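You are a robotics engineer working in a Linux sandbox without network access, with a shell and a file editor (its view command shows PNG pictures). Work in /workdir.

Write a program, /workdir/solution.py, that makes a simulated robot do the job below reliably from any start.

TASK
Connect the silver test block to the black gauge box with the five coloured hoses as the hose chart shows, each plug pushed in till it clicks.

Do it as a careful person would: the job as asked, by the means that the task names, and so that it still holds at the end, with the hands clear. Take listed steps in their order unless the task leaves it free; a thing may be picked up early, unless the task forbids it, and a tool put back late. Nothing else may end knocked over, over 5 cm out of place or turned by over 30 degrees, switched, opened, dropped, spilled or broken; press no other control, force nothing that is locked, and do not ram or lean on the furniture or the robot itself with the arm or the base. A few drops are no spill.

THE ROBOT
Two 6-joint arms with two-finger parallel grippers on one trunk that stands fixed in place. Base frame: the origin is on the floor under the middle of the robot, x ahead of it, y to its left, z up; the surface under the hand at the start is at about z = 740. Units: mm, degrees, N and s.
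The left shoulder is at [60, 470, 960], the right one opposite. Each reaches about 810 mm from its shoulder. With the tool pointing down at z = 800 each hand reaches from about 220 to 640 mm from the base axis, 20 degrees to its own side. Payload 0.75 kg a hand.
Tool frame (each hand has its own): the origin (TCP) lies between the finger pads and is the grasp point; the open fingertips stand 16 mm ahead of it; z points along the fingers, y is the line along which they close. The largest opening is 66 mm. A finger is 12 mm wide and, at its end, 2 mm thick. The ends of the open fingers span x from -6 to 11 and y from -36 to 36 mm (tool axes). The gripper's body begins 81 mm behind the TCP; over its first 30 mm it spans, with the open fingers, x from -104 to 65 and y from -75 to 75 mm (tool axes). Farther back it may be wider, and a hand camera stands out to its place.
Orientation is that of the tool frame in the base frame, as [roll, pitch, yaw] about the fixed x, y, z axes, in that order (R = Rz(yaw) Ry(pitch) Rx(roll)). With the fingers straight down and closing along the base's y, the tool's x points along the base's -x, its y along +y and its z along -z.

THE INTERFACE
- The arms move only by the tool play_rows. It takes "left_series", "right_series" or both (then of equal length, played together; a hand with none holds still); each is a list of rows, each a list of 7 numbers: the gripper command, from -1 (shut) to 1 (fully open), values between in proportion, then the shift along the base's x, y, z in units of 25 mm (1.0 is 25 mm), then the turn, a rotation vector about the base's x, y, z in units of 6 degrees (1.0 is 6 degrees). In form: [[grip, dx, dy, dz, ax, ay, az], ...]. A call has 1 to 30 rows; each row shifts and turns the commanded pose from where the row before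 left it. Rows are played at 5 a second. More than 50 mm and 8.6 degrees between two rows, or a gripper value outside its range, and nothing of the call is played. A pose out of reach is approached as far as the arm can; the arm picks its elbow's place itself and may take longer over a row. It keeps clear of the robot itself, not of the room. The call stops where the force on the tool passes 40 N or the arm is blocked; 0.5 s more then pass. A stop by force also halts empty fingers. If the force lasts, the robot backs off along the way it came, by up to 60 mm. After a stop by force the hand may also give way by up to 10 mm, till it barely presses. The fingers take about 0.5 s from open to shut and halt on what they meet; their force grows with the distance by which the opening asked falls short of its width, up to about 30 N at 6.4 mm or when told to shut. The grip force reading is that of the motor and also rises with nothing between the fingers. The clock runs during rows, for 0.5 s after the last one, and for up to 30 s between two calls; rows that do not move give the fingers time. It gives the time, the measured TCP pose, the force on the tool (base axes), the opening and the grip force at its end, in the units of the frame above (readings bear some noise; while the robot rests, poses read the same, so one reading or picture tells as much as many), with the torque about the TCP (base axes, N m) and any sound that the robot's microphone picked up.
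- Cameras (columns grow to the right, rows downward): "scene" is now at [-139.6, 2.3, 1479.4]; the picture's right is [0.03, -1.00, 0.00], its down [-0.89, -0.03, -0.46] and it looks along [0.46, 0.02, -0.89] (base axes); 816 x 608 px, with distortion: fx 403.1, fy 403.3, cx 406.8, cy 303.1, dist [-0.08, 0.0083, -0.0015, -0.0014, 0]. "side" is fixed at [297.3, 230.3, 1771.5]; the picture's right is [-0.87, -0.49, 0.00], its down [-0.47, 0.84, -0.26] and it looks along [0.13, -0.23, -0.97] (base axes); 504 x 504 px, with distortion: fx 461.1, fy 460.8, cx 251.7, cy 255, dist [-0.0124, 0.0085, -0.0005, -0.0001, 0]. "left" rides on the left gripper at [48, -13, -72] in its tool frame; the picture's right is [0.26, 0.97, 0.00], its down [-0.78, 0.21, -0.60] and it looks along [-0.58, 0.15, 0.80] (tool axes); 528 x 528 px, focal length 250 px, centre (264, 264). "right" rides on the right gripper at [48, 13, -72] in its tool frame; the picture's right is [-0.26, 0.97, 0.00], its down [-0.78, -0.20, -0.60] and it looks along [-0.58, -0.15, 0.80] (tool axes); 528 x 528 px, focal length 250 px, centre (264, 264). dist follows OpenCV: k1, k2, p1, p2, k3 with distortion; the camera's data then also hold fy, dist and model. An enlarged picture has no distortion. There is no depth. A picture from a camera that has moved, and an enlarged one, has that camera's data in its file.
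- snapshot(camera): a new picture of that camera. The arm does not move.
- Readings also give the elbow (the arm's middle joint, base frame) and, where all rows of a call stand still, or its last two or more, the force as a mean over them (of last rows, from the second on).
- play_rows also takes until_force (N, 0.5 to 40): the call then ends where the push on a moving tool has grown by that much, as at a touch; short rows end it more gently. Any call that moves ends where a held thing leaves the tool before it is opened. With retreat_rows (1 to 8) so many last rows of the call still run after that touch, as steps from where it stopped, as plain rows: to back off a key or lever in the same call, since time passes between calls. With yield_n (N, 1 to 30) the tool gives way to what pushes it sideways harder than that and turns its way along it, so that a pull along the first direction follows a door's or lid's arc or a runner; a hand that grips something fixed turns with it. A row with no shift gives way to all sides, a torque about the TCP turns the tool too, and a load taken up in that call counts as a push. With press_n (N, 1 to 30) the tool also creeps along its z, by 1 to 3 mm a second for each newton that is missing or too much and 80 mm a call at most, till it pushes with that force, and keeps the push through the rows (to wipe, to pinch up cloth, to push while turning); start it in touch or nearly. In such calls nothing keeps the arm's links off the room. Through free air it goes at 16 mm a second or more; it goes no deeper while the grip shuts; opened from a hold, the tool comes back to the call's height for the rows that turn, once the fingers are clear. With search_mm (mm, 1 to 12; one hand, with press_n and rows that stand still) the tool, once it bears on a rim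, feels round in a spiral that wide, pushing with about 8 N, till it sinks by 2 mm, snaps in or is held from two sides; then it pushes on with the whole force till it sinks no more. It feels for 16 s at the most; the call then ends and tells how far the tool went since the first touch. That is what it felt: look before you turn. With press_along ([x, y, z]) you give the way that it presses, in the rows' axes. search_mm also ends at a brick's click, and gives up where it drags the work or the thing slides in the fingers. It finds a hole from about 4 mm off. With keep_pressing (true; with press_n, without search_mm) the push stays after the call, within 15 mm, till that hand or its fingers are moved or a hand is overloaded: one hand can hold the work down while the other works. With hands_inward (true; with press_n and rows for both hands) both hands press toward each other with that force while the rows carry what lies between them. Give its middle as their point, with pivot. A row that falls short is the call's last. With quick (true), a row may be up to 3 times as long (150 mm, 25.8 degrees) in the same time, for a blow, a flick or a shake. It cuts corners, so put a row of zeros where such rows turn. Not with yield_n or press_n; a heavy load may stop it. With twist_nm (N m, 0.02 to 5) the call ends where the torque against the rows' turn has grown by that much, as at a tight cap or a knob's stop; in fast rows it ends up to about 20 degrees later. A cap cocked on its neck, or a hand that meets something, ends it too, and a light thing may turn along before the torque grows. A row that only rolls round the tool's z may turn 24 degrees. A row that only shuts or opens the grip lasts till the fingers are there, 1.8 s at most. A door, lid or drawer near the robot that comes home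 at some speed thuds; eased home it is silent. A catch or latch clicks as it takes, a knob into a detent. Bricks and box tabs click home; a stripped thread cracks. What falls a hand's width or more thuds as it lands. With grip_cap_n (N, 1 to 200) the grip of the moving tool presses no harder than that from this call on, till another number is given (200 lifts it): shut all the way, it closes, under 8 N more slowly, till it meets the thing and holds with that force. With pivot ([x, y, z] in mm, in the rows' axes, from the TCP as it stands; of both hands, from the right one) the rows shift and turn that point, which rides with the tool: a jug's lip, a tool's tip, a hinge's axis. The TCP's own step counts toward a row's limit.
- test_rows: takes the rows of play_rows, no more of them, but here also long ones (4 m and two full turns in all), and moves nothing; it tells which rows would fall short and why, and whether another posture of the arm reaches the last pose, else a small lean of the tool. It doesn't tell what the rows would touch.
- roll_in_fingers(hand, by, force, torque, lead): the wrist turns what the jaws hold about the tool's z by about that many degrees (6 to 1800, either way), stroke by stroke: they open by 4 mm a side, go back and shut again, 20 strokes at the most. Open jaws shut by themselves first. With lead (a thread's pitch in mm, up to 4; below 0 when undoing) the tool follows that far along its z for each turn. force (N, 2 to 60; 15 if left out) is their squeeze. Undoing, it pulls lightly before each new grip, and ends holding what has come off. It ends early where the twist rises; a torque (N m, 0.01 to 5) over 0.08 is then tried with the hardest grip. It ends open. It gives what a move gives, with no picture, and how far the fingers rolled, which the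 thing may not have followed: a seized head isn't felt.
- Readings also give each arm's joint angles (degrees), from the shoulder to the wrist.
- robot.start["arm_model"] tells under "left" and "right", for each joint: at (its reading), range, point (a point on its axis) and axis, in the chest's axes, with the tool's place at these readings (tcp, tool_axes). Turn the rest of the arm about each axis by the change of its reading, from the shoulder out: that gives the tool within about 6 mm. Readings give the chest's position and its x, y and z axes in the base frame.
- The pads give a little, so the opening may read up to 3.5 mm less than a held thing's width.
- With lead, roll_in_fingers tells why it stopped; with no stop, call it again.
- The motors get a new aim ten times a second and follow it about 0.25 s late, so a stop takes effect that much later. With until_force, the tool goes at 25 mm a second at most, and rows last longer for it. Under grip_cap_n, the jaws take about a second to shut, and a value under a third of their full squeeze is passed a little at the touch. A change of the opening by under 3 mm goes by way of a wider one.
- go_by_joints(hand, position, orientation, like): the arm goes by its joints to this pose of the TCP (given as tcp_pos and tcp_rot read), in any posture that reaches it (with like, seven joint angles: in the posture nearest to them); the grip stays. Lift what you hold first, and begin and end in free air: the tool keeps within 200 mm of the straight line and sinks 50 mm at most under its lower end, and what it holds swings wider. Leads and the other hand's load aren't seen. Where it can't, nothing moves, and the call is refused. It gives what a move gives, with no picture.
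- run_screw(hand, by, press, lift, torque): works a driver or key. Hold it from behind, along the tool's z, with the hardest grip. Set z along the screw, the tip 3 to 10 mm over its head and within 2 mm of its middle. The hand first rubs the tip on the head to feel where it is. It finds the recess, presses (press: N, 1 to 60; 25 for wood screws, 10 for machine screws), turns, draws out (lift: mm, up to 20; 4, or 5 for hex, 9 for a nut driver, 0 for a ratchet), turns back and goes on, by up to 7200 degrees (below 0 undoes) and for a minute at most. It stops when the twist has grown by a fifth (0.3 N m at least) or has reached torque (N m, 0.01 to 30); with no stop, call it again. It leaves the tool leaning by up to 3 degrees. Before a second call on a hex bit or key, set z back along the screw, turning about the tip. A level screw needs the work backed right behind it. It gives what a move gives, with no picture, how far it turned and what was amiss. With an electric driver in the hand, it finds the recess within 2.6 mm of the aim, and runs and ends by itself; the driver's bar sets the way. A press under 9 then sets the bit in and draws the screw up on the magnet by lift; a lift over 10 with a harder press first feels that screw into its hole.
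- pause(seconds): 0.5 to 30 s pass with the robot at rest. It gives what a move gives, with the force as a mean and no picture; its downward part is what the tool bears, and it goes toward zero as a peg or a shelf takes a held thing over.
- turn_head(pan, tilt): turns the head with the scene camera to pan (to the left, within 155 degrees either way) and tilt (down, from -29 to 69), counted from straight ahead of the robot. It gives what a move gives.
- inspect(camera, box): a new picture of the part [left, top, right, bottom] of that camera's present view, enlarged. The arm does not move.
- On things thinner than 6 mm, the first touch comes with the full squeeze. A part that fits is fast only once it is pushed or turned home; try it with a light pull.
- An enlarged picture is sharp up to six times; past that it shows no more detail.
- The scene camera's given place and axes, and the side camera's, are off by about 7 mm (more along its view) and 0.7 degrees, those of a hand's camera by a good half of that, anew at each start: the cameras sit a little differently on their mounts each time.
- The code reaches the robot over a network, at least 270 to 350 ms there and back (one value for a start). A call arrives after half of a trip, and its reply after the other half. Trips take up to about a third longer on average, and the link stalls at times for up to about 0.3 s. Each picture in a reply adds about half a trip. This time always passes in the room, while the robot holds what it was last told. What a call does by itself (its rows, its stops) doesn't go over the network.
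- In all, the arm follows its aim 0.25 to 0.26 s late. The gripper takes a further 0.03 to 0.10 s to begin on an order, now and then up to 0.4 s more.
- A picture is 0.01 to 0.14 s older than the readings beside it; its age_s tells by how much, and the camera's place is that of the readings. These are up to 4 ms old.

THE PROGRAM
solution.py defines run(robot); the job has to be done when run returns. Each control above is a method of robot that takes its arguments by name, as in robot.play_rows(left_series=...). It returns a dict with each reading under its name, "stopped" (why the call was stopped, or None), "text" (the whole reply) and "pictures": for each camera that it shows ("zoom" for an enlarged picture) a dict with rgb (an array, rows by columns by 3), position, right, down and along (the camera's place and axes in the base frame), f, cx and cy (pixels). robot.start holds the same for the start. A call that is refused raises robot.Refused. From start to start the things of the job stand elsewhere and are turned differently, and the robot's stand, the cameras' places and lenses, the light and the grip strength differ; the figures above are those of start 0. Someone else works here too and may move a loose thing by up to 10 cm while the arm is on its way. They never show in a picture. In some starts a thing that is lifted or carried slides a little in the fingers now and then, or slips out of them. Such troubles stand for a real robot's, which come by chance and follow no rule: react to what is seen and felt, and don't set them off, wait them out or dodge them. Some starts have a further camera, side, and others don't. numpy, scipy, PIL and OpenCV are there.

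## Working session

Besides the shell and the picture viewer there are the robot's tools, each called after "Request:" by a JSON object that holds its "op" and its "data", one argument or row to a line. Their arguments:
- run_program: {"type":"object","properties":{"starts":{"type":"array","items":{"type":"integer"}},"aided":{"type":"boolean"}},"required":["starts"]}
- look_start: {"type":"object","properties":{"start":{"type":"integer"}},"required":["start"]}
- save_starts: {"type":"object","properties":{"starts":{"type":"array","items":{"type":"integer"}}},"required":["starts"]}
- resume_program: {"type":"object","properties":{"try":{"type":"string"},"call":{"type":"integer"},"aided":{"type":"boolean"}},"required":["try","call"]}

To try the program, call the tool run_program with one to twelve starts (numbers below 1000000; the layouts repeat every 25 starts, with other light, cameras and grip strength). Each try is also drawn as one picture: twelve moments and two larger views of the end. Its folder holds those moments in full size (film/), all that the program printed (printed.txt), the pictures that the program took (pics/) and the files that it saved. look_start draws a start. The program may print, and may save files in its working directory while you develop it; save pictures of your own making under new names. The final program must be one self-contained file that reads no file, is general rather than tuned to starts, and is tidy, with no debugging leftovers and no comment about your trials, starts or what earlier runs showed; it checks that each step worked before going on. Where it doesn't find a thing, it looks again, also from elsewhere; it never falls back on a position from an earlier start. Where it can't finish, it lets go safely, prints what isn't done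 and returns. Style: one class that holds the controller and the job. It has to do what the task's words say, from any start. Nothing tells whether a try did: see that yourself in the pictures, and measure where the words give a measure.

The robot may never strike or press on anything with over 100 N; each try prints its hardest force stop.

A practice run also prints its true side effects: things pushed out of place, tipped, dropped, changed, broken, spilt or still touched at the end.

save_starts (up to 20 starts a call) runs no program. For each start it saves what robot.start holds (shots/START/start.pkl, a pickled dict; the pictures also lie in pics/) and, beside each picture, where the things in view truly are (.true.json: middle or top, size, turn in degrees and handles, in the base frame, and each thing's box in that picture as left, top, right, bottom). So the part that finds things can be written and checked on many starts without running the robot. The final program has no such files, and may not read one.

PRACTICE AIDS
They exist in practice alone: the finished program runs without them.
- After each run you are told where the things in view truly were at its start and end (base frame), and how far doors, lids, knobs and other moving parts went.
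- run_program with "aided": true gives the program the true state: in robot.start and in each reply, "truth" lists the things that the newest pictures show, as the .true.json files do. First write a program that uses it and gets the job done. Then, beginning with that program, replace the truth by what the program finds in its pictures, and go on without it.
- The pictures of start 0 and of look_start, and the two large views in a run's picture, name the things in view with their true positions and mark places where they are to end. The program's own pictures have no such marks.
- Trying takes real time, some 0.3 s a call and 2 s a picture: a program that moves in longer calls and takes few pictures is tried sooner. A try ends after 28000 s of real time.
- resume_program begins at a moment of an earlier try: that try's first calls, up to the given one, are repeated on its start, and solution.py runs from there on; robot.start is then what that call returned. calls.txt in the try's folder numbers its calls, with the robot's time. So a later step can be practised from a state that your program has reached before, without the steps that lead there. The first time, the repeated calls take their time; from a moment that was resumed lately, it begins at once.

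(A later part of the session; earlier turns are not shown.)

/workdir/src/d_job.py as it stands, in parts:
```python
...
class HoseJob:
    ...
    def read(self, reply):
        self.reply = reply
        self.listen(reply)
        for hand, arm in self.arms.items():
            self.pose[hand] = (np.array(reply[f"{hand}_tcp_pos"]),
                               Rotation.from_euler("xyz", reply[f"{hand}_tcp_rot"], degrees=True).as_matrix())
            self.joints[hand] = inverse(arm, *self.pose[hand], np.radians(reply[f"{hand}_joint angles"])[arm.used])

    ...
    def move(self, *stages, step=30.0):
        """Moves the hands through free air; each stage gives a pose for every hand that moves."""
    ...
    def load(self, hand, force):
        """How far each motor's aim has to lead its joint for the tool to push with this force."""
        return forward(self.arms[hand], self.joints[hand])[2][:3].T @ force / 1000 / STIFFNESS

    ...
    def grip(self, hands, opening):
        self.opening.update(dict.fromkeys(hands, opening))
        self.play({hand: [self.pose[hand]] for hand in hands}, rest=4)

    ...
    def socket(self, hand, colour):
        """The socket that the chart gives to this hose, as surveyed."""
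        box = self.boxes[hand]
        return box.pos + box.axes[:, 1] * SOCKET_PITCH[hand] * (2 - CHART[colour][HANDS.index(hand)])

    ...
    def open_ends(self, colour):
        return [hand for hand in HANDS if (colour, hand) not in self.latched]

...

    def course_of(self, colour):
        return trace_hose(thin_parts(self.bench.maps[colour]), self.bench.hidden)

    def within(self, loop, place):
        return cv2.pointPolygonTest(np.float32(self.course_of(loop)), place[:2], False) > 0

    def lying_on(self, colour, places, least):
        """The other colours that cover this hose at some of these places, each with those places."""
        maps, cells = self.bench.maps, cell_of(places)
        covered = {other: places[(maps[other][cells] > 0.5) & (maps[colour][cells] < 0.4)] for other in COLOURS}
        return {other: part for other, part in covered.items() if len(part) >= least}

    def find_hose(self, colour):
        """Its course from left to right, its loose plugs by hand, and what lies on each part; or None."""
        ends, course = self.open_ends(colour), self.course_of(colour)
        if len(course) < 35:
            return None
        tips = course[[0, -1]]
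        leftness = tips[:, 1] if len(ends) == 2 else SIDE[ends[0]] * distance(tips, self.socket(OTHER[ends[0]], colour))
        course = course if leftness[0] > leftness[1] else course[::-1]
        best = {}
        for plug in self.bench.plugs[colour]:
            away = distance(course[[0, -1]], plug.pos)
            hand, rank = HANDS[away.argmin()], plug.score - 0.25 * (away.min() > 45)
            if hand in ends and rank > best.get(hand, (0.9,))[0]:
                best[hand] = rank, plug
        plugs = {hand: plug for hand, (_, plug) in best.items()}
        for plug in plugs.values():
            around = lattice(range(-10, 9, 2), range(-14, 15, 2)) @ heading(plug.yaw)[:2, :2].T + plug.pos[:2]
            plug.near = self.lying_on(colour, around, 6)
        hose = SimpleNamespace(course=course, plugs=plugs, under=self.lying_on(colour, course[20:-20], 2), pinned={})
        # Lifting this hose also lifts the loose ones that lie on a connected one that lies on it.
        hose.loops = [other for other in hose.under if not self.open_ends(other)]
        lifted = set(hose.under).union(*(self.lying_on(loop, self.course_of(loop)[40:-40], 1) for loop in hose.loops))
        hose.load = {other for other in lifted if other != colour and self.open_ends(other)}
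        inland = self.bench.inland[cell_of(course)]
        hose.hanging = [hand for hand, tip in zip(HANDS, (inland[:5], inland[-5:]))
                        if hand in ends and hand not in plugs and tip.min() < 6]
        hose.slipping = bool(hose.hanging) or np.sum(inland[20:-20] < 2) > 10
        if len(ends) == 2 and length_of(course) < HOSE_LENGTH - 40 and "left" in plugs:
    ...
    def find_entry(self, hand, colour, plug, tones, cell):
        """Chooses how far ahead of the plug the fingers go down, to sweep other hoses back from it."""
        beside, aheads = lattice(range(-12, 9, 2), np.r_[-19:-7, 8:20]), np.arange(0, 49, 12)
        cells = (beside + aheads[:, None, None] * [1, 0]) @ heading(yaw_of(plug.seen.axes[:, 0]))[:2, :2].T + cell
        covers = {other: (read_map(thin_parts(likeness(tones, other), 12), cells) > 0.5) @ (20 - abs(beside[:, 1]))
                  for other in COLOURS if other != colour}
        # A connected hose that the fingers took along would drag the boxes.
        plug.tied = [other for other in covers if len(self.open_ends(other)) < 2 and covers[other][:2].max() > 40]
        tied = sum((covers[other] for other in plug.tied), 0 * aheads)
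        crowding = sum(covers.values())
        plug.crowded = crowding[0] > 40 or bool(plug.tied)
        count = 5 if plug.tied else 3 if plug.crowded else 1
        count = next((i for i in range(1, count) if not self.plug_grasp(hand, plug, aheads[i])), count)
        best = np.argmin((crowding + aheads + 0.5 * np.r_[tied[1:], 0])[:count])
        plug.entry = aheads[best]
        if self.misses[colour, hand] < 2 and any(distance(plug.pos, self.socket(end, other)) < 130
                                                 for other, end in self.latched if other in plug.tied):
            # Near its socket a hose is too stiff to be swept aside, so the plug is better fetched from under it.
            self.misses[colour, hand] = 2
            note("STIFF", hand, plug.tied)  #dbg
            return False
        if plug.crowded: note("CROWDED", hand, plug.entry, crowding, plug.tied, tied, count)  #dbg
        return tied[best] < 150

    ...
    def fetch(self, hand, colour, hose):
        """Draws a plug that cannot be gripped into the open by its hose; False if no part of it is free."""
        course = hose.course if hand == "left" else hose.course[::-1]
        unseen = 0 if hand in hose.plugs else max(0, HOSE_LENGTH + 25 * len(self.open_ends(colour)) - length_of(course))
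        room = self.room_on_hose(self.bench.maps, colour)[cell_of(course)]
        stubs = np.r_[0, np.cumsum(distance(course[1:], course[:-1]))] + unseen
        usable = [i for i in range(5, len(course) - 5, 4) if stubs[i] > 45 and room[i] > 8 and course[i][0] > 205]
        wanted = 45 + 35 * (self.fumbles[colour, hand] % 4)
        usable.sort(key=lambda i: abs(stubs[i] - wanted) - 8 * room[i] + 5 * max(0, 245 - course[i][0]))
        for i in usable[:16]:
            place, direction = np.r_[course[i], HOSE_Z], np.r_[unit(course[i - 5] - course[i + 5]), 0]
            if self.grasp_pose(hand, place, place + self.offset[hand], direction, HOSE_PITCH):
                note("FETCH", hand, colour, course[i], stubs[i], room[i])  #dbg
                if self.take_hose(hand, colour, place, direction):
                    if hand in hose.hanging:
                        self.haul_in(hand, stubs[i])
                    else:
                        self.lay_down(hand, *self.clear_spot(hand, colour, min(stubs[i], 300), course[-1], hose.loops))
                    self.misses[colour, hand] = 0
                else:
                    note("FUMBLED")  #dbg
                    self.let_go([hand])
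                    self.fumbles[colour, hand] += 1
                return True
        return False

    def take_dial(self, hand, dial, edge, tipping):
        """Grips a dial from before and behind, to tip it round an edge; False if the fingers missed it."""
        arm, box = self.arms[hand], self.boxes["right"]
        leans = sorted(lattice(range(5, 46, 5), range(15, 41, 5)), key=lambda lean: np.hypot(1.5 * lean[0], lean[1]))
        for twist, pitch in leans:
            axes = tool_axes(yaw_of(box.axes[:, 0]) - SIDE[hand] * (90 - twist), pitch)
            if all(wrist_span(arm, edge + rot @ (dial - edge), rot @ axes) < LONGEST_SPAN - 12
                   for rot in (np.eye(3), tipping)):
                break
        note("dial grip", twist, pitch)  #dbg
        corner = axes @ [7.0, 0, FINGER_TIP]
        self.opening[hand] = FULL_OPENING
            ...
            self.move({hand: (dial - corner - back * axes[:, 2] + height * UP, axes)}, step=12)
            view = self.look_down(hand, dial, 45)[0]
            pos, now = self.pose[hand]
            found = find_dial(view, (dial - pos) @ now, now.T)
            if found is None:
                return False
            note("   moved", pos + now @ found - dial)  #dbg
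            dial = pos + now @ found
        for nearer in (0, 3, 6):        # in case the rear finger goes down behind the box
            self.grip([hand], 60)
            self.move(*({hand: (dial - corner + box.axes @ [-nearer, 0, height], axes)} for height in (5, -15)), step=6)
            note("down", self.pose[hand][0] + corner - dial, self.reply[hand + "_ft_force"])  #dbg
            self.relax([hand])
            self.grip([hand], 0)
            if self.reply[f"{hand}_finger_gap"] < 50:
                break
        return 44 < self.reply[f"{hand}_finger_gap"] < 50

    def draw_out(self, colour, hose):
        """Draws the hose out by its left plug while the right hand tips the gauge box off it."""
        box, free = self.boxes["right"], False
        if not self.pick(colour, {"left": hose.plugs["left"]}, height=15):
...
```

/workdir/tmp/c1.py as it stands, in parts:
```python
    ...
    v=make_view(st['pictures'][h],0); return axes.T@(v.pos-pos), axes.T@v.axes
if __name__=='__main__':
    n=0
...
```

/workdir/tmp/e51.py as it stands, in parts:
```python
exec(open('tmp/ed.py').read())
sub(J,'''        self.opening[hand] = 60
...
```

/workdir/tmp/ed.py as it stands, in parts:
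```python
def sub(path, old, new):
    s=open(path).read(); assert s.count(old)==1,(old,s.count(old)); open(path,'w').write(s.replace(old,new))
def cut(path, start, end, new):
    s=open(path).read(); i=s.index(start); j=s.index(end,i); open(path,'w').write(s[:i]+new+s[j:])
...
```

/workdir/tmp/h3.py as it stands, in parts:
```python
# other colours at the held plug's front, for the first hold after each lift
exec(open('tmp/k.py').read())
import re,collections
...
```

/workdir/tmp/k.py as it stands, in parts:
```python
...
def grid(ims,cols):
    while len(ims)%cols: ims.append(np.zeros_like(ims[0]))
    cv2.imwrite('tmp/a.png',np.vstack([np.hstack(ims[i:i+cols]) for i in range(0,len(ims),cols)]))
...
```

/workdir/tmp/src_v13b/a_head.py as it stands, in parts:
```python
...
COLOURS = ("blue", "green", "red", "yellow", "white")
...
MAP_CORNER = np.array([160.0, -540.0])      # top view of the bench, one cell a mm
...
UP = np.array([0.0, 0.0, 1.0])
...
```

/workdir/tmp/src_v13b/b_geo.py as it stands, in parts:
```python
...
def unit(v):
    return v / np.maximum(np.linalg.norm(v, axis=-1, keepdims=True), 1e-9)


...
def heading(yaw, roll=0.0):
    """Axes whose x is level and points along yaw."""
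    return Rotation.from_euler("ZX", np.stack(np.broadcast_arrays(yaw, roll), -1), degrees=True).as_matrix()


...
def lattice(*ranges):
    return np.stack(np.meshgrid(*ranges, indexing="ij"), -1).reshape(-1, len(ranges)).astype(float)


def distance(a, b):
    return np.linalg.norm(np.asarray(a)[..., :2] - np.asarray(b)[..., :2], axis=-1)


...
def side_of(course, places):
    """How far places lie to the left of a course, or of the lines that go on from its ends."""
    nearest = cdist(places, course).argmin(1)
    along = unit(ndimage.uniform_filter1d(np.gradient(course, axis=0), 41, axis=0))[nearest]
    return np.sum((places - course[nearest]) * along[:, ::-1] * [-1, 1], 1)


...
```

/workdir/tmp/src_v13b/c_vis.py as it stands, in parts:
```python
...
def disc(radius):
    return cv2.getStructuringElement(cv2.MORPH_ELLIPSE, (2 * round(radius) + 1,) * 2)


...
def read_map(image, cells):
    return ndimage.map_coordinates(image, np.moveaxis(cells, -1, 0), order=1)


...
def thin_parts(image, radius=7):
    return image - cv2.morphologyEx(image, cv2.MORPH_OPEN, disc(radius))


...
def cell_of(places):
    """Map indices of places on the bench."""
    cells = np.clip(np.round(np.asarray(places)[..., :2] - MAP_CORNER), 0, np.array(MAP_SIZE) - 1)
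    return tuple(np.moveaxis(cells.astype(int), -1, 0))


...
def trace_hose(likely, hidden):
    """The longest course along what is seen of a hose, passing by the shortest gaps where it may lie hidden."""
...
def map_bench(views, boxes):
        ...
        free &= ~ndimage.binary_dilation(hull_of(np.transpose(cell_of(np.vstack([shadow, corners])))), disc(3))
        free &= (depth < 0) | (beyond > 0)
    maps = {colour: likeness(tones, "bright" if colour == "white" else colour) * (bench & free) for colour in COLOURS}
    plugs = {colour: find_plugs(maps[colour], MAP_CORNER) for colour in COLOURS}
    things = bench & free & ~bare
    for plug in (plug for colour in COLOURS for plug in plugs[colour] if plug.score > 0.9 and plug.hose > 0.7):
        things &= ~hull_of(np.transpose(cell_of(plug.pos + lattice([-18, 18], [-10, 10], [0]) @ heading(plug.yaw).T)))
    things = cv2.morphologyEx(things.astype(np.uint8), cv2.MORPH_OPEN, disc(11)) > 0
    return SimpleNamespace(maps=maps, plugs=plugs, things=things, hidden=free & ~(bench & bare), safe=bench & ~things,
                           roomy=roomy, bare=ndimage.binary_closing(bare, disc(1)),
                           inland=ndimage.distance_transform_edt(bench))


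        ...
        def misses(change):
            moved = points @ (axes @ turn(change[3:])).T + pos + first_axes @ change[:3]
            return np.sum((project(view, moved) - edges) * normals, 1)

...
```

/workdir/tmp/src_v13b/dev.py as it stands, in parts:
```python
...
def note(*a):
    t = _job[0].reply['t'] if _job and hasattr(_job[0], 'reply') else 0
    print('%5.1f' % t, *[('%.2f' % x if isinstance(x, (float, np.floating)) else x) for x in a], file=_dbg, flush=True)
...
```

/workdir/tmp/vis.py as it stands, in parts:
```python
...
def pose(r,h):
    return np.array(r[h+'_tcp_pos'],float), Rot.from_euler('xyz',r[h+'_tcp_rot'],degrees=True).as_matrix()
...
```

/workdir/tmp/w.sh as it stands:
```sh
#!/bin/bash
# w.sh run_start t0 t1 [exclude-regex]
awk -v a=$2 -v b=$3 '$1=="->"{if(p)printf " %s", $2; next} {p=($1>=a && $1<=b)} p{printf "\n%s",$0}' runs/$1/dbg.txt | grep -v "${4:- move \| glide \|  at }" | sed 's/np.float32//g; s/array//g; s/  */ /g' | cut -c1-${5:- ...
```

```bash
cd /workdir; cat > tmp/x2.py <<'E'
exec(open('tmp/k.py').read())
X=pickle.load(open('tmp/x1_0.pkl','rb'))+pickle.load(open('tmp/x1_1.pkl','rb'))
def old(ma,mb,c):
    cells=cell_of(c[20:-20]); return int(np.sum((mb[cells]>0.5)&(ma[cells]<0.4)))
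def prof(m,c):
    along=unit(ndimage.uniform_filter1d(np.gradient(c,axis=0),7,axis=0)); side=along[:,::-1]*[-1,1]
    return np.max([read_map(m,c+k*side-MAP_CORNER) for k in (-1.5,0,1.5)],0)
R=[]
for x in X:
    ma,mb=(cv2.imdecode(x[k],0)/255. for k in ('ma','mb')); ca,cb=x['ca'],x['cb']
    D=cdist(ca,cb); pa,pb=prof(ma,ca),prof(mb,cb)
    near=D.min(1)<5; near[:12]=near[-12:]=False
    lab,n=ndimage.label(ndimage.binary_dilation(near,iterations=2))
    for k in range(1,n+1):
        ia=np.flatnonzero(lab==k); ib=np.flatnonzero(D[ia].min(0)<7)
        if ib.min()<8 or ib.max()>len(cb)-9: continue
        ta,tb=np.median(pa),np.median(pb)
        cella,cellb=cell_of(ca[ia]),cell_of(cb[ib])
        oa=int(np.sum((mb[cella]>0.5)&(ma[cella]<0.4))); ob=int(np.sum((ma[cellb]>0.5)&(mb[cellb]<0.4)))
        s=side_of(cb,ca[[max(ia[0]-3,0),min(ia[-1]+3,len(ca)-1)]])
        R.append(dict(x=x,p=ca[ia[len(ia)//2]],n=len(ia),da=1-pa[ia].min()/ta,db=1-pb[ib].min()/tb,oa=oa,ob=ob,cross=s[0]*s[1]<0,sa=np.maximum(0,1-pa[ia]/ta).sum(),sb=np.maximum(0,1-pb[ib]/tb).sum()))
def show(rs,cols=10):
    ims=[]
    for r in rs:
        im=cv2.imdecode(r['x']['rgb'],1); i,j=(r['p']-MAP_CORNER).astype(int); im=np.pad(im,((30,30),(30,30),(0,0)))[i:i+60,j:j+60][::-1,::-1]
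        im=cv2.resize(im,(174,174),interpolation=cv2.INTER_CUBIC)
        for k,t in enumerate([f"{r['x']['run'].replace('_start',' ')} {r['x']['t']:.0f}",f"{r['x']['a'][0]} {r['da']:.2f} {r['oa']}",f"{r['x']['b'][0]} {r['db']:.2f} {r['ob']}"]): cv2.putText(im,t,(2,11+12*k),0,0.4,(255,0,255))
        ims.append(im)
    grid(ims,cols)
if __name__=='__main__':
    print(len(R),sum(r['cross'] for r in R))
    cr=[r for r in R if r['cross']]
    print('old: none',sum(r['oa']<2 and r['ob']<2 for r in cr),'both',sum(r['oa']>=2 and r['ob']>=2 for r in cr))
    print(np.histogram([abs(r['da']-r['db']) for r in cr],np.arange(0,1.2,.1))[0])
    print('noncross',np.histogram([max(r['da'],r['db']) for r in R if not r['cross']],np.arange(0,1.2,.1))[0])
    bad=[r for r in cr if (r['oa']>=2)==(r['ob']>=2) or (r['oa']>=2)!=(r['da']>r['db']) or abs(r['da']-r['db'])<0.3]
    print(len(bad)); show(bad[:90])
E
python3 tmp/x2.py
```

```text
460 418
old: none 15 both 2
[ 35   3   0   0   0   1   0   0   4  13 362]
noncross [14  0  0  0  0  0  0  2  1  1 24]
41
```

View /workdir/tmp/a.png

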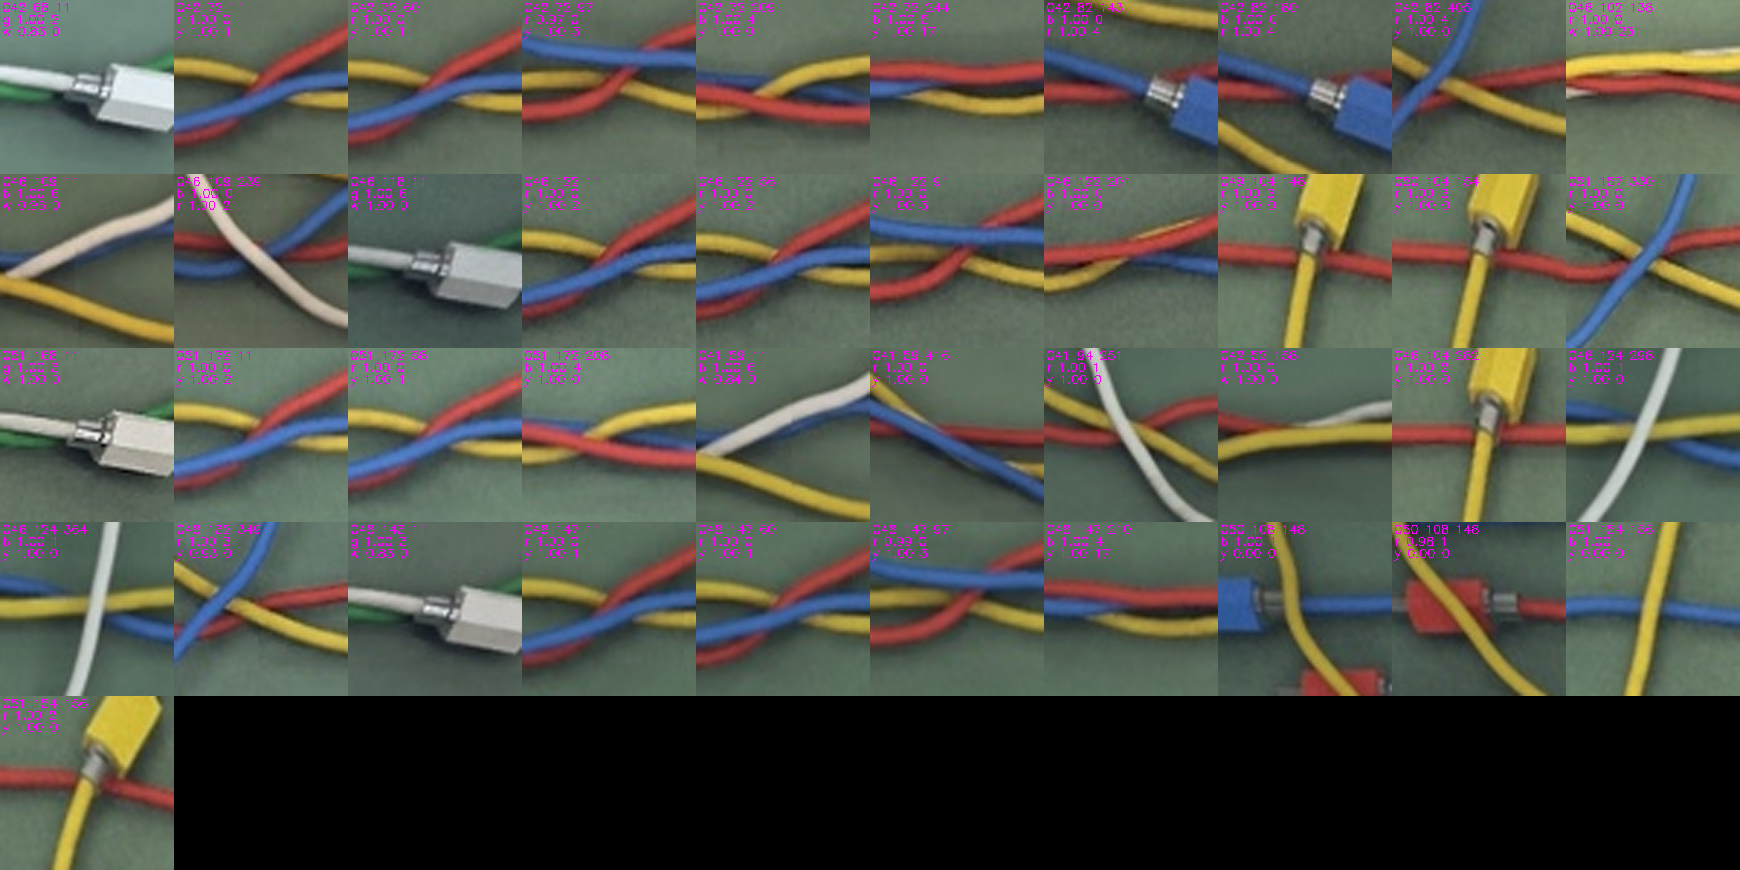

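```bash
cd /workdir; grep -n "\.under\|lying_on\|\.near" src/d_job.py | cut -c1-150; cat > tmp/x3.py <<'E'
exec(open('tmp/k.py').read())
X=pickle.load(open('tmp/x1_0.pkl','rb'))+pickle.load(open('tmp/x1_1.pkl','rb'))
def old(ma,mb,c):
    cells=cell_of(c[20:-20]); k=(mb[cells]>0.5)&(ma[cells]<0.4); return c[20:-20][k] if k.sum()>=2 else c[:0]
def ly(ma,mb,c,r):
    cells=cell_of(c); return c[(ndimage.maximum_filter(ma,3)[cells]<0.4)&(ndimage.maximum_filter(mb,2*r+1)[cells]>0.5)]
def new(ma,mb,c): return np.vstack([ly(ma,mb,c[22:-22],3),ly(ma,mb,c[5:-5],1)])
ims=[];n=0;same=0
for x in X:
    ma,mb=(cv2.imdecode(x[k],0)/np.float32(255) for k in ('ma','mb'))
    for (m1,m2,c,a,b) in ((ma,mb,x['ca'],x['a'],x['b']),(mb,ma,x['cb'],x['b'],x['a'])):
        o,w=old(m1,m2,c),new(m1,m2,c)
        if bool(len(o))==bool(len(w)): same+=bool(len(o)); continue
        p=(o if len(o) else w)[0]
        im=cv2.imdecode(x['rgb'],1); i,j=(p-MAP_CORNER).astype(int); im=np.pad(im,((30,30),(30,30),(0,0)))[i:i+60,j:j+60][::-1,::-1]
        im=cv2.resize(im,(174,174),interpolation=cv2.INTER_CUBIC)
        for k,t in enumerate([f"{x['run'].replace('_start',' ')} {x['t']:.0f}",f"{b} on {a}",'NEW' if len(w) else 'OLD']): cv2.putText(im,t,(2,11+12*k),0,0.42,(255,0,255))
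        ims.append(im)
print(same,len(ims)); grid(ims[:100],10)
E
python3 tmp/x3.py
```

```text
343:    def lying_on(self, colour, places, least):
366:            plug.near = self.lying_on(colour, around, 6)
367:        hose = SimpleNamespace(course=course, plugs=plugs, under=self.lying_on(colour, course[20:-20], 2), pinned={})
369:        hose.loops = [other for other in hose.under if not self.open_ends(other)]
370:        lifted = set(hose.under).union(*(self.lying_on(loop, self.course_of(loop)[40:-40], 1) for loop in hose.loops))
377:            hose.pinned = self.under_box(colour, course)
378:        note("hose", colour, round(length_of(course)), list(hose.under), hose.pinned or "", "LOAD%s" % hose.load if hose.load - set(hose.under) el
1089:                    + sum(5 * (later in plug.near) for plug in hose.plugs.values()) + 9 * (later in hose.load)
1091:                    + (cdist(loop, other.course).min() < 10) * (0.3 + 0.6 * len(set(other.under) - set(hoses)))
1106:            free = plug and self.misses[colour, hand] < (2 if plug.near else 3) and self.grip_pitch(hand, colour, plug)
369 78
```

View /workdir/tmp/a.png

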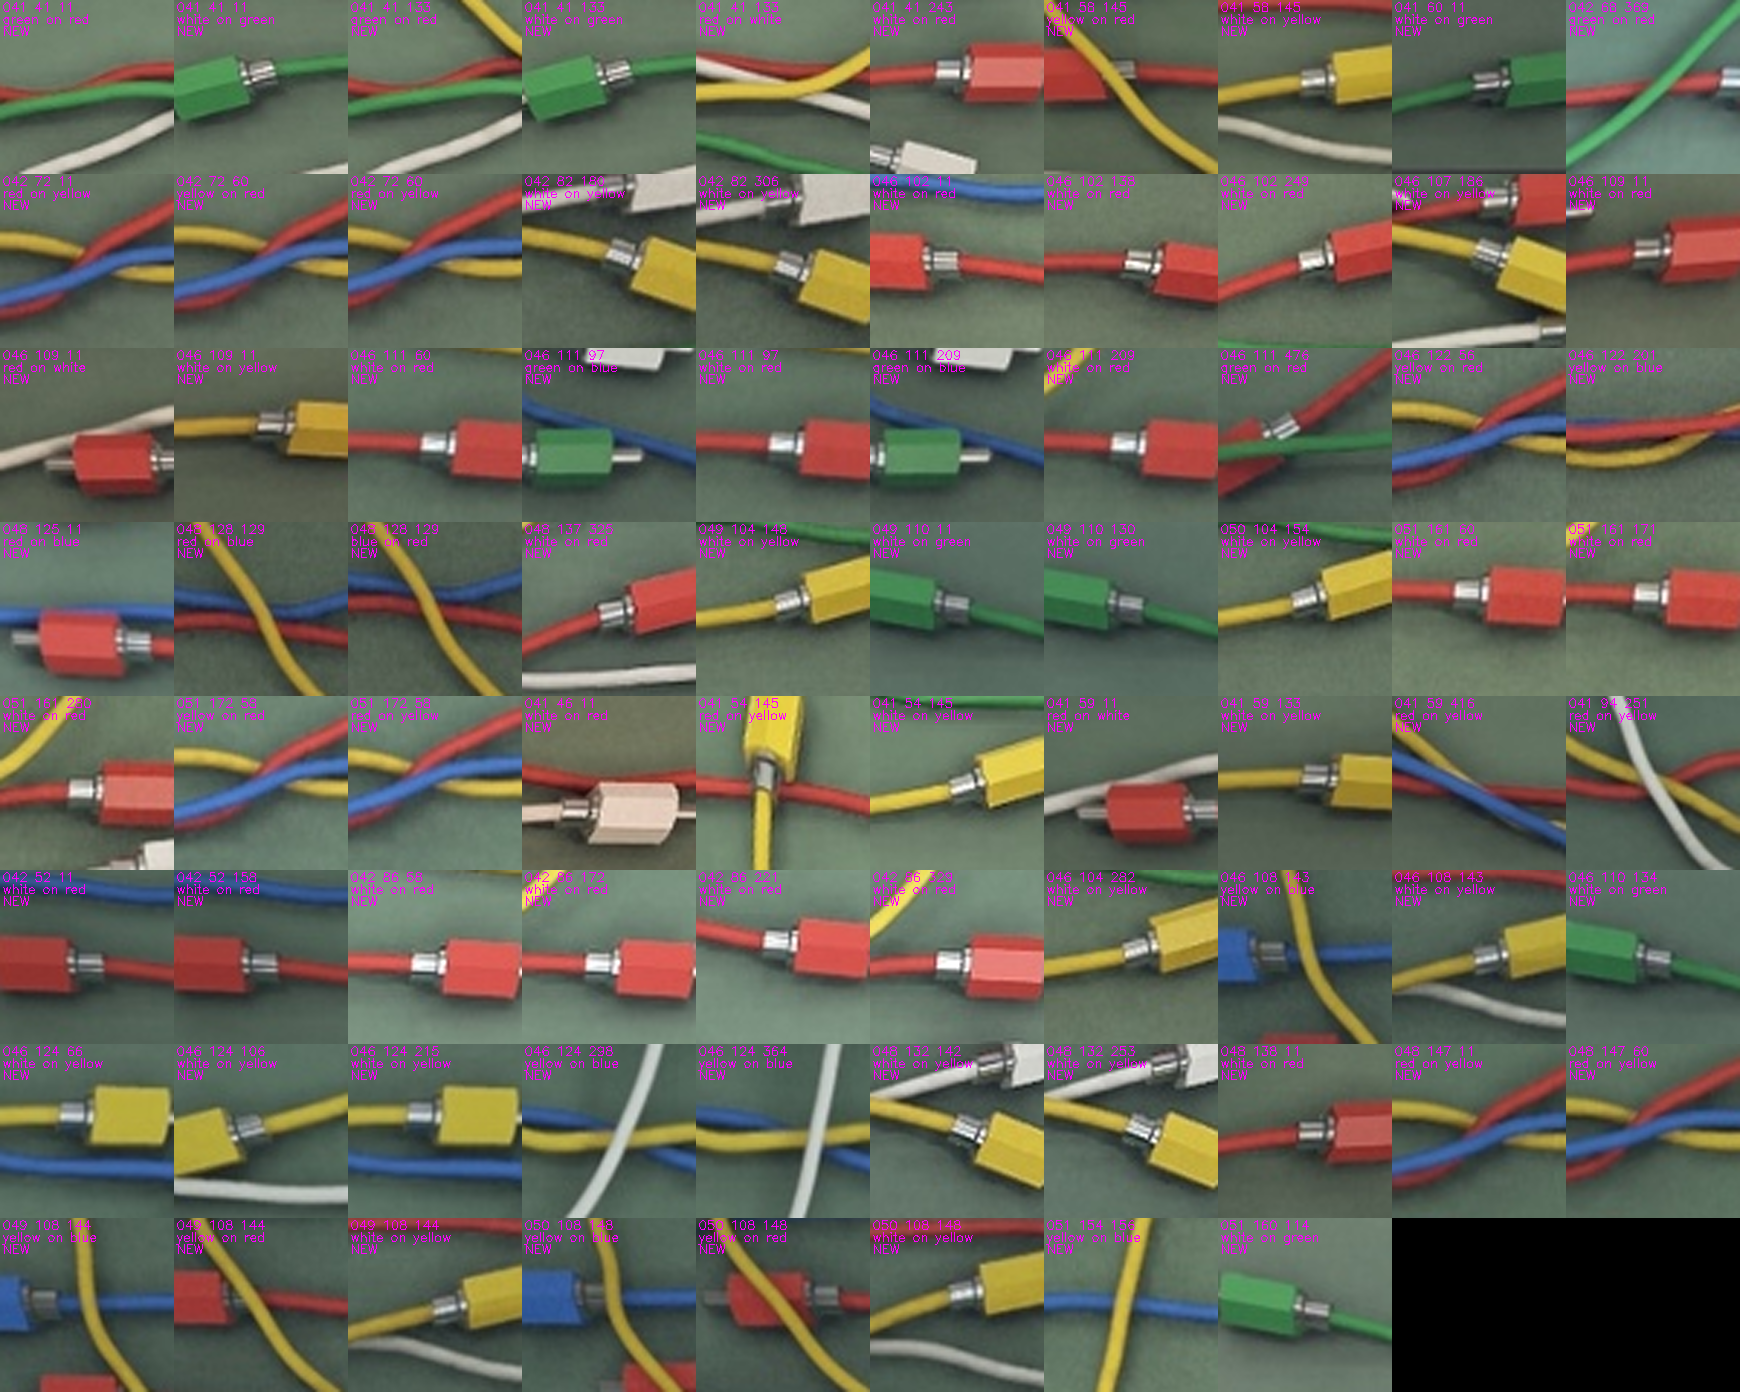

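```bash
cd /workdir; python3 - <<'E'
s=open('tmp/x3.py').read()
s=s.replace("def new(ma,mb,c): return np.vstack([ly(ma,mb,c[22:-22],3),ly(ma,mb,c[5:-5],1)])","""def new(ma,mb,c,cb):
    cells=cell_of(c); inner=np.zeros(len(c),int); inner[22:-22]=1
    return c[(ndimage.maximum_filter(ma,3)[cells]<0.4)&(inner+(cdist(c,cb).min(1)<3)+(mb[cells]>0.5)>=2)]""")
s=s.replace("new(m1,m2,c)","new(m1,m2,c,x['cb'] if c is x['ca'] else x['ca'])")
open('tmp/x3.py','w').write(s)
E
python3 tmp/x3.py
```

```text
368 38
```

View /workdir/tmp/a.png

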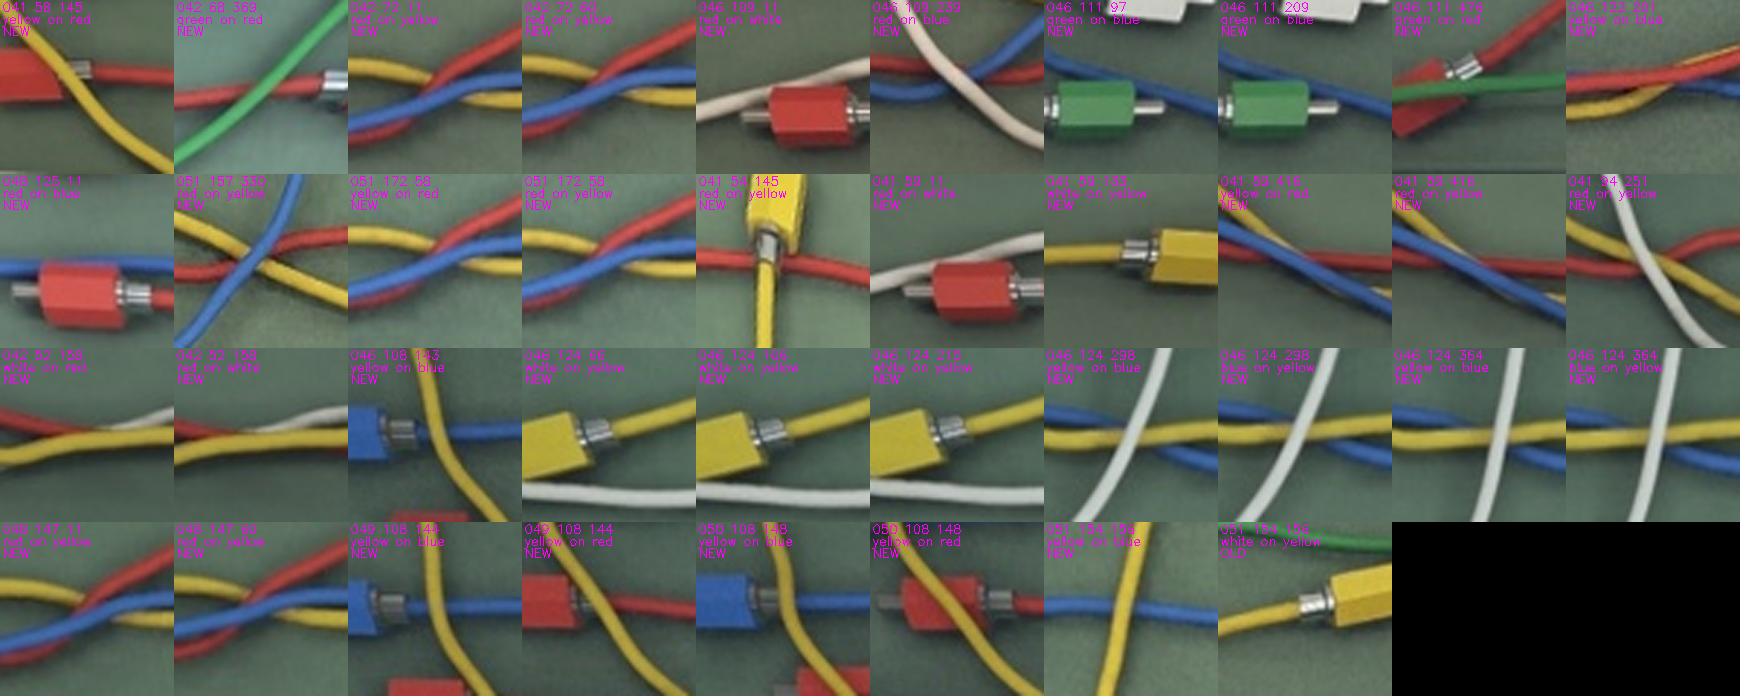

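```bash
cd /workdir; for n in 144 169; do r=051_start$n; echo == $r; awk '$1<400' runs/$r/dbg.txt | grep 'swing\|STOP\|down\|dial grip' | sed 's/swing right//; s/  */ /g; s/stopped in row//; s/; the comm.*//' | cut -c1-90 | head -34; done; tmp/w.sh 051_start161 405 440 ' glide \|grasp\|  at ' 150 | cut -c1-150 | tail -18
```

```text
== 051_start144
 97.7 dial grip 5.00 40.00
120.3 down [ 3.14 1.77 -3.8 ] [-3.2, -2.3, 10.8]
127.7 down [ 0.54 0.77 -3.9 ] [-2.6, -5.5, 19.1]
135.0 down [-0.66 -1.43 -3.6 ] [-9.4, -11.0, 24.5]
138.2 0.00 3.00 -2.00 [-0. 0. 0.] [-4.3, -7.5, 21.6] 47.40
139.7 STOPPED  3 (right hand): the force on the tool passed its limit at 40 N (the reading
139.7 0.43 3.00 -3.00 [-0.03 0.49 0.05] [3.3, -0.8, 6.1] 47.70
196.9 dial grip 5.00 40.00
219.5 down [ 1.54 2.47 -4. ] [-2.9, -3.9, 13.3]
226.7 down [ 0.14 1.47 -4.1 ] [-0.3, -3.6, 18.6]
233.9 down [-1.36 -0.23 -3.7 ] [0.6, -5.8, 26.2]
237.6 0.00 3.00 -2.00 [-0. 0. 0.] [-1.0, -4.5, 20.9] 47.40
239.2 STOPPED  3 (right hand): the force on the tool passed its limit at 40 N (the reading
239.2 0.79 3.00 -3.00 [ 0.05 0.29 -0.15] [1.7, -0.2, 5.5] 47.40
296.9 dial grip 10.00 35.00
318.6 down [ 2.37 1.3 -5.16] [3.6, -0.7, 13.2]
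321.7 0.00 3.00 -2.00 [-0. -0. 0.] [-4.2, -2.8, 7.7] 47.00
323.3 1.11 4.88 -1.82 [ 0.19 0.59 -0.52] [-27.3, -10.9, 14.4] 47.00
324.7 3.06 6.37 0.00 [ 0.52 0.56 -1.55] [-30.2, -11.8, 7.4] 47.00
326.2 5.61 7.57 0.00 [ 0.52 0.53 -1.83] [-29.6, -8.0, 4.3] 47.00
327.7 8.34 8.70 -0.68 [ 0.61 0.5 -2.61] [-31.3, -9.2, 5.4] 47.00
329.2 11.49 9.63 -1.07 [ 0.61 0.76 -3.41] [-32.0, -8.3, 6.6] 47.00
330.7 14.62 9.80 -1.18 [ 0.48 0.63 -3.94] [-31.3, -5.2, 3.4] 47.00
337.7 14.95 9.80 -3.00 [ 0.47 0.62 -4. ] [-23.8, -2.7, 5.0] 47.00
339.1 13.30 8.78 -3.00 [ 0.52 0.64 -3.57] [7.9, 9.9, -0.4] 47.00
340.6 11.49 7.83 -3.00 [ 0.61 0.36 -3.41] [8.2, 9.8, -0.5] 47.00
342.2 9.50 6.95 -3.00 [ 0.65 0.39 -3.01] [8.6, 10.2, -1.0] 46.70
343.6 7.34 6.16 -3.00 [ 0.62 0.41 -2.44] [6.8, 9.9, 0.6] 46.70
345.1 4.91 5.50 -3.00 [ 0.58 0.44 -1.92] [6.6, 7.6, 1.0] 46.70
346.6 1.95 5.08 -3.00 [ 0.45 0.68 -1.28] [5.3, 5.6, 2.1] 47.00
== 051_start169
 95.8 dial grip 5.00 40.00
118.0 down [ 1.47 1.89 -4.41] [-3.1, -5.4, 12.4]
125.3 down [ 0.67 0.29 -4.21] [1.0, -4.4, 19.1]
128.6 0.00 3.00 -2.00 [-0. -0. 0.] [-15.1, -6.9, 11.6] 47.50
130.1 0.54 5.15 -0.85 [ 0.11 0.89 -0.31] [-29.4, -12.2, 18.9] 47.90
131.4 STOPPED  3 (right hand): the force on the tool passed its limit at 40 N (the reading
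131.4 0.82 5.15 -3.00 [ 0.01 1.29 -0.06] [1.5, -1.5, 4.1] 47.90
187.9 dial grip 15.00 35.00
209.0 down [ 2.4 0.81 -5.37] [0.8, -2.4, 12.7]
212.5 0.00 3.00 -2.00 [-0. 0. 0.] [0.7, -1.2, 10.1] 46.20
213.9 1.41 4.74 -1.23 [ 0.25 -0.12 -0.68] [-28.6, -11.4, 12.2] 46.20
215.3 3.17 6.32 0.00 [ 0.37 0.15 -1.1 ] [-29.4, -10.0, 7.4] 46.20
216.8 5.61 7.58 0.00 [ 0.53 -0.09 -1.83] [-28.9, -9.2, 3.5] 46.20
218.3 8.34 8.70 -0.88 [ 0.62 0.07 -2.61] [-30.8, -8.2, 6.0] 46.20
219.7 11.63 9.56 -1.12 [ 0.59 0.02 -3.35] [-31.5, -7.4, 4.9] 46.20
221.2 14.82 9.65 -1.65 [ 0.48 -0.03 -3.98] [-28.9, -5.2, 6.4] 46.20
228.0 15.19 9.65 -3.00 [ 0.49 0.06 -4.35] [-18.9, -0.7, 5.3] 46.20
229.5 13.47 8.66 -3.00 [ 0.57 -0.21 -3.9 ] [8.4, 10.5, -0.3] 46.20
230.9 11.78 7.64 -3.00 [ 0.56 -0.08 -3.19] [7.8, 10.1, -0.7] 46.20
232.4 9.96 6.70 -3.00 [ 0.55 0.04 -2.66] [7.6, 10.2, -0.6] 46.20
233.8 7.69 5.96 -3.00 [ 0.59 -0.02 -2.37] [6.4, 8.4, 1.4] 46.20
235.3 5.34 5.26 -3.00 [ 0.53 -0.18 -1.81] [5.9, 6.9, 2.0] 46.20
236.7 2.57 4.75 -3.00 [ 0.45 0.06 -1.3 ] [5.1, 5.9, 2.1] 46.20
407.5 lying left [365.82 386.77 748. ] [-0.18 -2.23 -1.75] yaw 107.16 rel [16.54 -7.65 68.67] 25.59 q 0.68 o067
407.5 spot right [(([3.48, 0.18]), -80.0, (1.27), (0.99))]
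407.5 lying right [ 364.18 -142.26 746.34] [-0.82 2.74 -2.32] yaw -79.00 rel [20.03 5.64 64.56] 23.40 q 0.72 o068
414.7 move left [368.77 377.21 779.46] err [-0.77 -0.11 -0.16] [0.09 0.13 0.27]
414.7 move right [ 362. -131.04 777.32] err [-1.3 -1.76 -0.52] [-0.31 0.03 0.27]
414.7 lying left [364.97 386.53 747.31] [-0.85 -0.25 -0.69] yaw 107.02 rel [ 1.17 0.1 33.03] 22.11 q 0.76 o069
414.7 lying right [ 363.44 -143.11 745.94] [-0.74 -0.85 -0.4 ] yaw -78.97 rel [ 2.89 -0.93 32.49] 22.40 q 0.75 o070
419.8 move left [365.76 383.95 758.02] err [-0.16 0.05 0.88] [ 0.2 -0.04 0.25]
419.8 move right [ 362.84 -140.01 756.53] err [-0.14 0.21 0.77] [ 0.05 -0.18 -0.06]
419.8 lying left [364.34 386.3 747.17] [-0.63 -0.23 -0.14] yaw 106.98 rel [ 1.24 0.51 11.77] 22.16 q 0.67 o071
419.8 lying right [ 363.51 -143.5 745.7 ] [ 0.07 -0.39 -0.25] yaw -78.95 rel [ 2.41 -0.87 11.35] 22.05 q 0.57 o072
427.2 move left [369.3 369.02 803.82] err [ 0.8 -1.02 1.88] [-0.49 -0.45 -0.3 ]
427.2 move right [ 359.92 -125.36 801.85] err [ 0.08 -0.64 -2.15] [-0.33 0.13 -0.27]
427.2 held left [ 0.57 0.63 10.96] pitch 21.35 yaw -0.29 q 0.67 gap 15.90 o073
427.2 held right [ 1.86 -0.49 10.98] pitch 21.16 yaw 0.90 q 0.57 gap 15.90 o074
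427.2 HEARD thud call 274
432.5 STOPPED stopped in row 9 (left hand): the held thing left the tool; the commanded pose is now the measured one
437.4 move left [334.74 349.38 979.63] err [-0.34 1.82 -5.63] [0.67 0.2 0.1 ]
```

```bash
cd /workdir; cat > tmp/e52.py <<'E'
exec(open('tmp/ed.py').read())
sub(J,'''        for nearer in (0, 3, 6):        # in case the rear finger goes down behind the box
            self.grip([hand], 60)
''','''        for nearer in (2, 5, 8):
            self.opening[hand] = 60
''')
sub(J,'''            if self.reply[f"{hand}_finger_gap"] < 50:
                break
        return 44 < self.reply[f"{hand}_finger_gap"] < 50
''','''            if self.reply[f"{hand}_finger_gap"] < 50:
                return self.reply[f"{hand}_finger_gap"] > 44
            # The rear finger went down behind the box.
            self.grip([hand], 60)
            self.move({hand: (self.pose[hand][0] + 30 * UP, axes)}, step=12)
        return False
''')
sub(J,'lattice(range(5, 46, 5), range(15, 41, 5))','lattice(range(10, 46, 5), range(15, 41, 5))')
sub(J,'''        if self.misses[colour, hand] < 2 and any(distance(plug.pos, self.socket(end, other)) < 130
                                                 for other, end in self.latched if other in plug.tied):
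            # Near its socket a hose is too stiff to be swept aside, so the plug is better fetched from under it.
''','''        stiff = any(distance(plug.pos, self.socket(end, other)) < 130 for other, end in self.latched if other in plug.tied)
        if stiff and tied[2] > 150 and self.setbacks[colour] < 2:
            # Near its socket a hose cannot be swept far aside, so the plug is better fetched from under it.
''')
sub(J,'note("STIFF", hand, plug.tied)','note("STIFF", hand, plug.tied, tied)')
sub(J,'''                    self.fumbles[colour, hand] += 1
''','''                    self.fumbles[colour, hand] += 1
                    self.misses[colour, hand] = 1
''')
cut(J,'    def course_of(self, colour):','    def find_hose(self, colour):','''    def within(self, loop, place):
        return cv2.pointPolygonTest(np.float32(self.bench.courses[loop]), place[:2], False) > 0

    def lying_on(self, colour):
        """The hoses that pass where this one is hidden; where that may be by its own ferrule, they have to show."""
        maps, course = self.bench.maps, self.bench.courses[colour]
        cells, inner = cell_of(course), abs(np.arange(len(course)) - len(course) / 2) < len(course) / 2 - 26
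        hidden = ndimage.maximum_filter(maps[colour], 3)[cells] < 0.4
        return {other for other, beside in self.bench.courses.items() if other != colour and np.any(
            hidden & (cdist(course, beside).min(1, initial=np.inf) < np.where(maps[other][cells] > 0.5, 8, 3 * inner)))}

''')
sub(J,'''        ends, course = self.open_ends(colour), self.course_of(colour)
''','''        ends, course, maps = self.open_ends(colour), self.bench.courses[colour], self.bench.maps
''')
sub(J,'''            around = lattice(range(-10, 9, 2), range(-14, 15, 2)) @ heading(plug.yaw)[:2, :2].T + plug.pos[:2]
            plug.near = self.lying_on(colour, around, 6)
        hose = SimpleNamespace(course=course, plugs=plugs, under=self.lying_on(colour, course[20:-20], 2), pinned={})
''','''            around = cell_of(plug.pos + lattice(range(-10, 9, 2), range(-14, 15, 2), [0]) @ heading(plug.yaw).T)
            plug.near = [other for other in COLOURS
                         if np.sum((maps[other][around] > 0.5) & (maps[colour][around] < 0.4)) > 5]
        hose = SimpleNamespace(course=course, plugs=plugs, under=self.lying_on(colour), pinned={})
''')
sub(J,'''        lifted = set(hose.under).union(*(self.lying_on(loop, self.course_of(loop)[40:-40], 1) for loop in hose.loops))
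''','''        lifted = hose.under.union(*map(self.lying_on, hose.loops))
''')
sub(J,'len(set(other.under) - set(hoses))','len(other.under - set(hoses))')
sub(V,'''    return SimpleNamespace(maps=maps, plugs=plugs, things=things, hidden=free & ~(bench & bare), safe=bench & ~things,
                           roomy=roomy, bare=ndimage.binary_closing(bare, disc(1)),
                           inland=ndimage.distance_transform_edt(bench))
''','''    courses = {colour: trace_hose(thin_parts(maps[colour]), free & ~(bench & bare)) for colour in COLOURS}
    return SimpleNamespace(maps=maps, plugs=plugs, courses=courses, things=things, safe=bench & ~things, roomy=roomy,
                           bare=ndimage.binary_closing(bare, disc(1)), inland=ndimage.distance_transform_edt(bench))
''')
E
python3 tmp/e52.py; grep -n "course_of\|\.hidden" src/*.py; ./build.sh "ROUNDS=20"; sed -n 1,46p src/dev.py; cat tmp/resume.py; ls tmp/*.py | xargs grep -l "find_hoses()" 
```

```text
1847 solution.py


# ======== dev only
import pickle, traceback, os
np.set_printoptions(precision=2, suppress=True, linewidth=220)
cv2.setNumThreads(1)
_dbg = open('dbg.txt', 'w'); _job = []; _log = []; _shots = [0]
def note(*a):
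    t = _job[0].reply['t'] if _job and hasattr(_job[0], 'reply') else 0
    print('%5.1f' % t, *[('%.2f' % x if isinstance(x, (float, np.floating)) else x) for x in a], file=_dbg, flush=True)
def shot(view, found):
    im = np.clip(255 * (view.rgb / 255) ** 0.7, 0, 255).astype('uint8')
    edge = cv2.morphologyEx(view.clear, cv2.MORPH_GRADIENT, np.ones((2, 2))) > 0
    im[edge] = (0, 160, 255)
    for u, w in zip(project(view, found.points @ found.axes.T + found.pos), found.support):
        cv2.circle(im, tuple(np.round(u * 8).astype(int).tolist()), 10, (255, 0, 255) if w > 0.25 else (255, 255, 0), -1, cv2.LINE_AA, 3)
    _shots[0] += 1
    cv2.imwrite('o%03d.jpg' % _shots[0], im[:, :, ::-1], [1, 85]); print('      -> o%03d' % _shots[0], file=_dbg)
def peeked(views):
    V = [SimpleNamespace(**{**vars(v), 'tones': v.rgb}) for v in views]
    _shots[0] += 1; im = top_view(V, LYING_Z)[::-1, ::-1, ::-1]
    cv2.imwrite('o%03d.jpg' % _shots[0], np.clip(255 * (im / 255) ** 0.8, 0, 255).astype('uint8')); note('PEEK'); print('      -> o%03d' % _shots[0], file=_dbg)
_kept = []; _zooms = [0]
def keep(view, *args):
    _kept.append((_zooms[0] - 1, _job[0].reply['t'], {h: _job[0].reply[h + '_finger_gap'] for h in HANDS}, dict(_job[0].mat), view.pos, view.axes, view.f, view.centre, bool(view.clear.min() < 1), args))
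class _Robot:
    def __init__(s, r): s._r = r; s.start = r.start; s.Refused = r.Refused; s.n = 0
    def __getattr__(s, name):
        def call(**kw):
            r = getattr(s._r, name)(**kw); s.n += 1; _zooms[0] += name == 'inspect'
            rec = {k: v for k, v in r.items() if k not in ('pictures', 'text')}
            rec['pics'] = {k: {a: b for a, b in p.items() if a != 'rgb'} for k, p in (r.get('pictures') or {}).items()}
            _log.append((name, kw, rec))
            if r.get('heard'): note('HEARD', r['heard'], 'call', s.n)
            if name == 'test_rows' and 'every row is in reach' not in r['text']: note('test_rows:', r['text'][:200].replace('\n', ' '))
            return r
        return call
def run(robot):
    job = HoseJob.__new__(HoseJob); _job.append(job)
    try:
        job.__init__(_Robot(robot)); job.run()
    except Exception:
        print(traceback.format_exc()[-900:]); note(traceback.format_exc())
    finally:
        pickle.dump(_kept, open('kept.pkl', 'wb'))
        pickle.dump((robot.start['arm_model'], _log), open('log.pkl', 'wb'))
ROUNDS=7
_init = HoseJob.__init__
def _resumed(self, robot):
    st = dict(robot.start)
    st.update({k: v for k, v in robot.play_rows(left_series=[[1, 0, 0, 0, 0, 0, 0]] * 5, right_series=[[1, 0, 0, 0, 0, 0, 0]] * 5).items() if k != 'pictures'})
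    st['pictures'] = {h: robot.snapshot(camera=h)['pictures'][h] for h in HANDS}; robot.start = st
    _init(self, robot)
    self.latched = {(c, h) for c in COLOURS for h in HANDS}
HoseJob.__init__ = _resumed
tmp/e40.py
tmp/e6.py
tmp/sol_v13a.py
```

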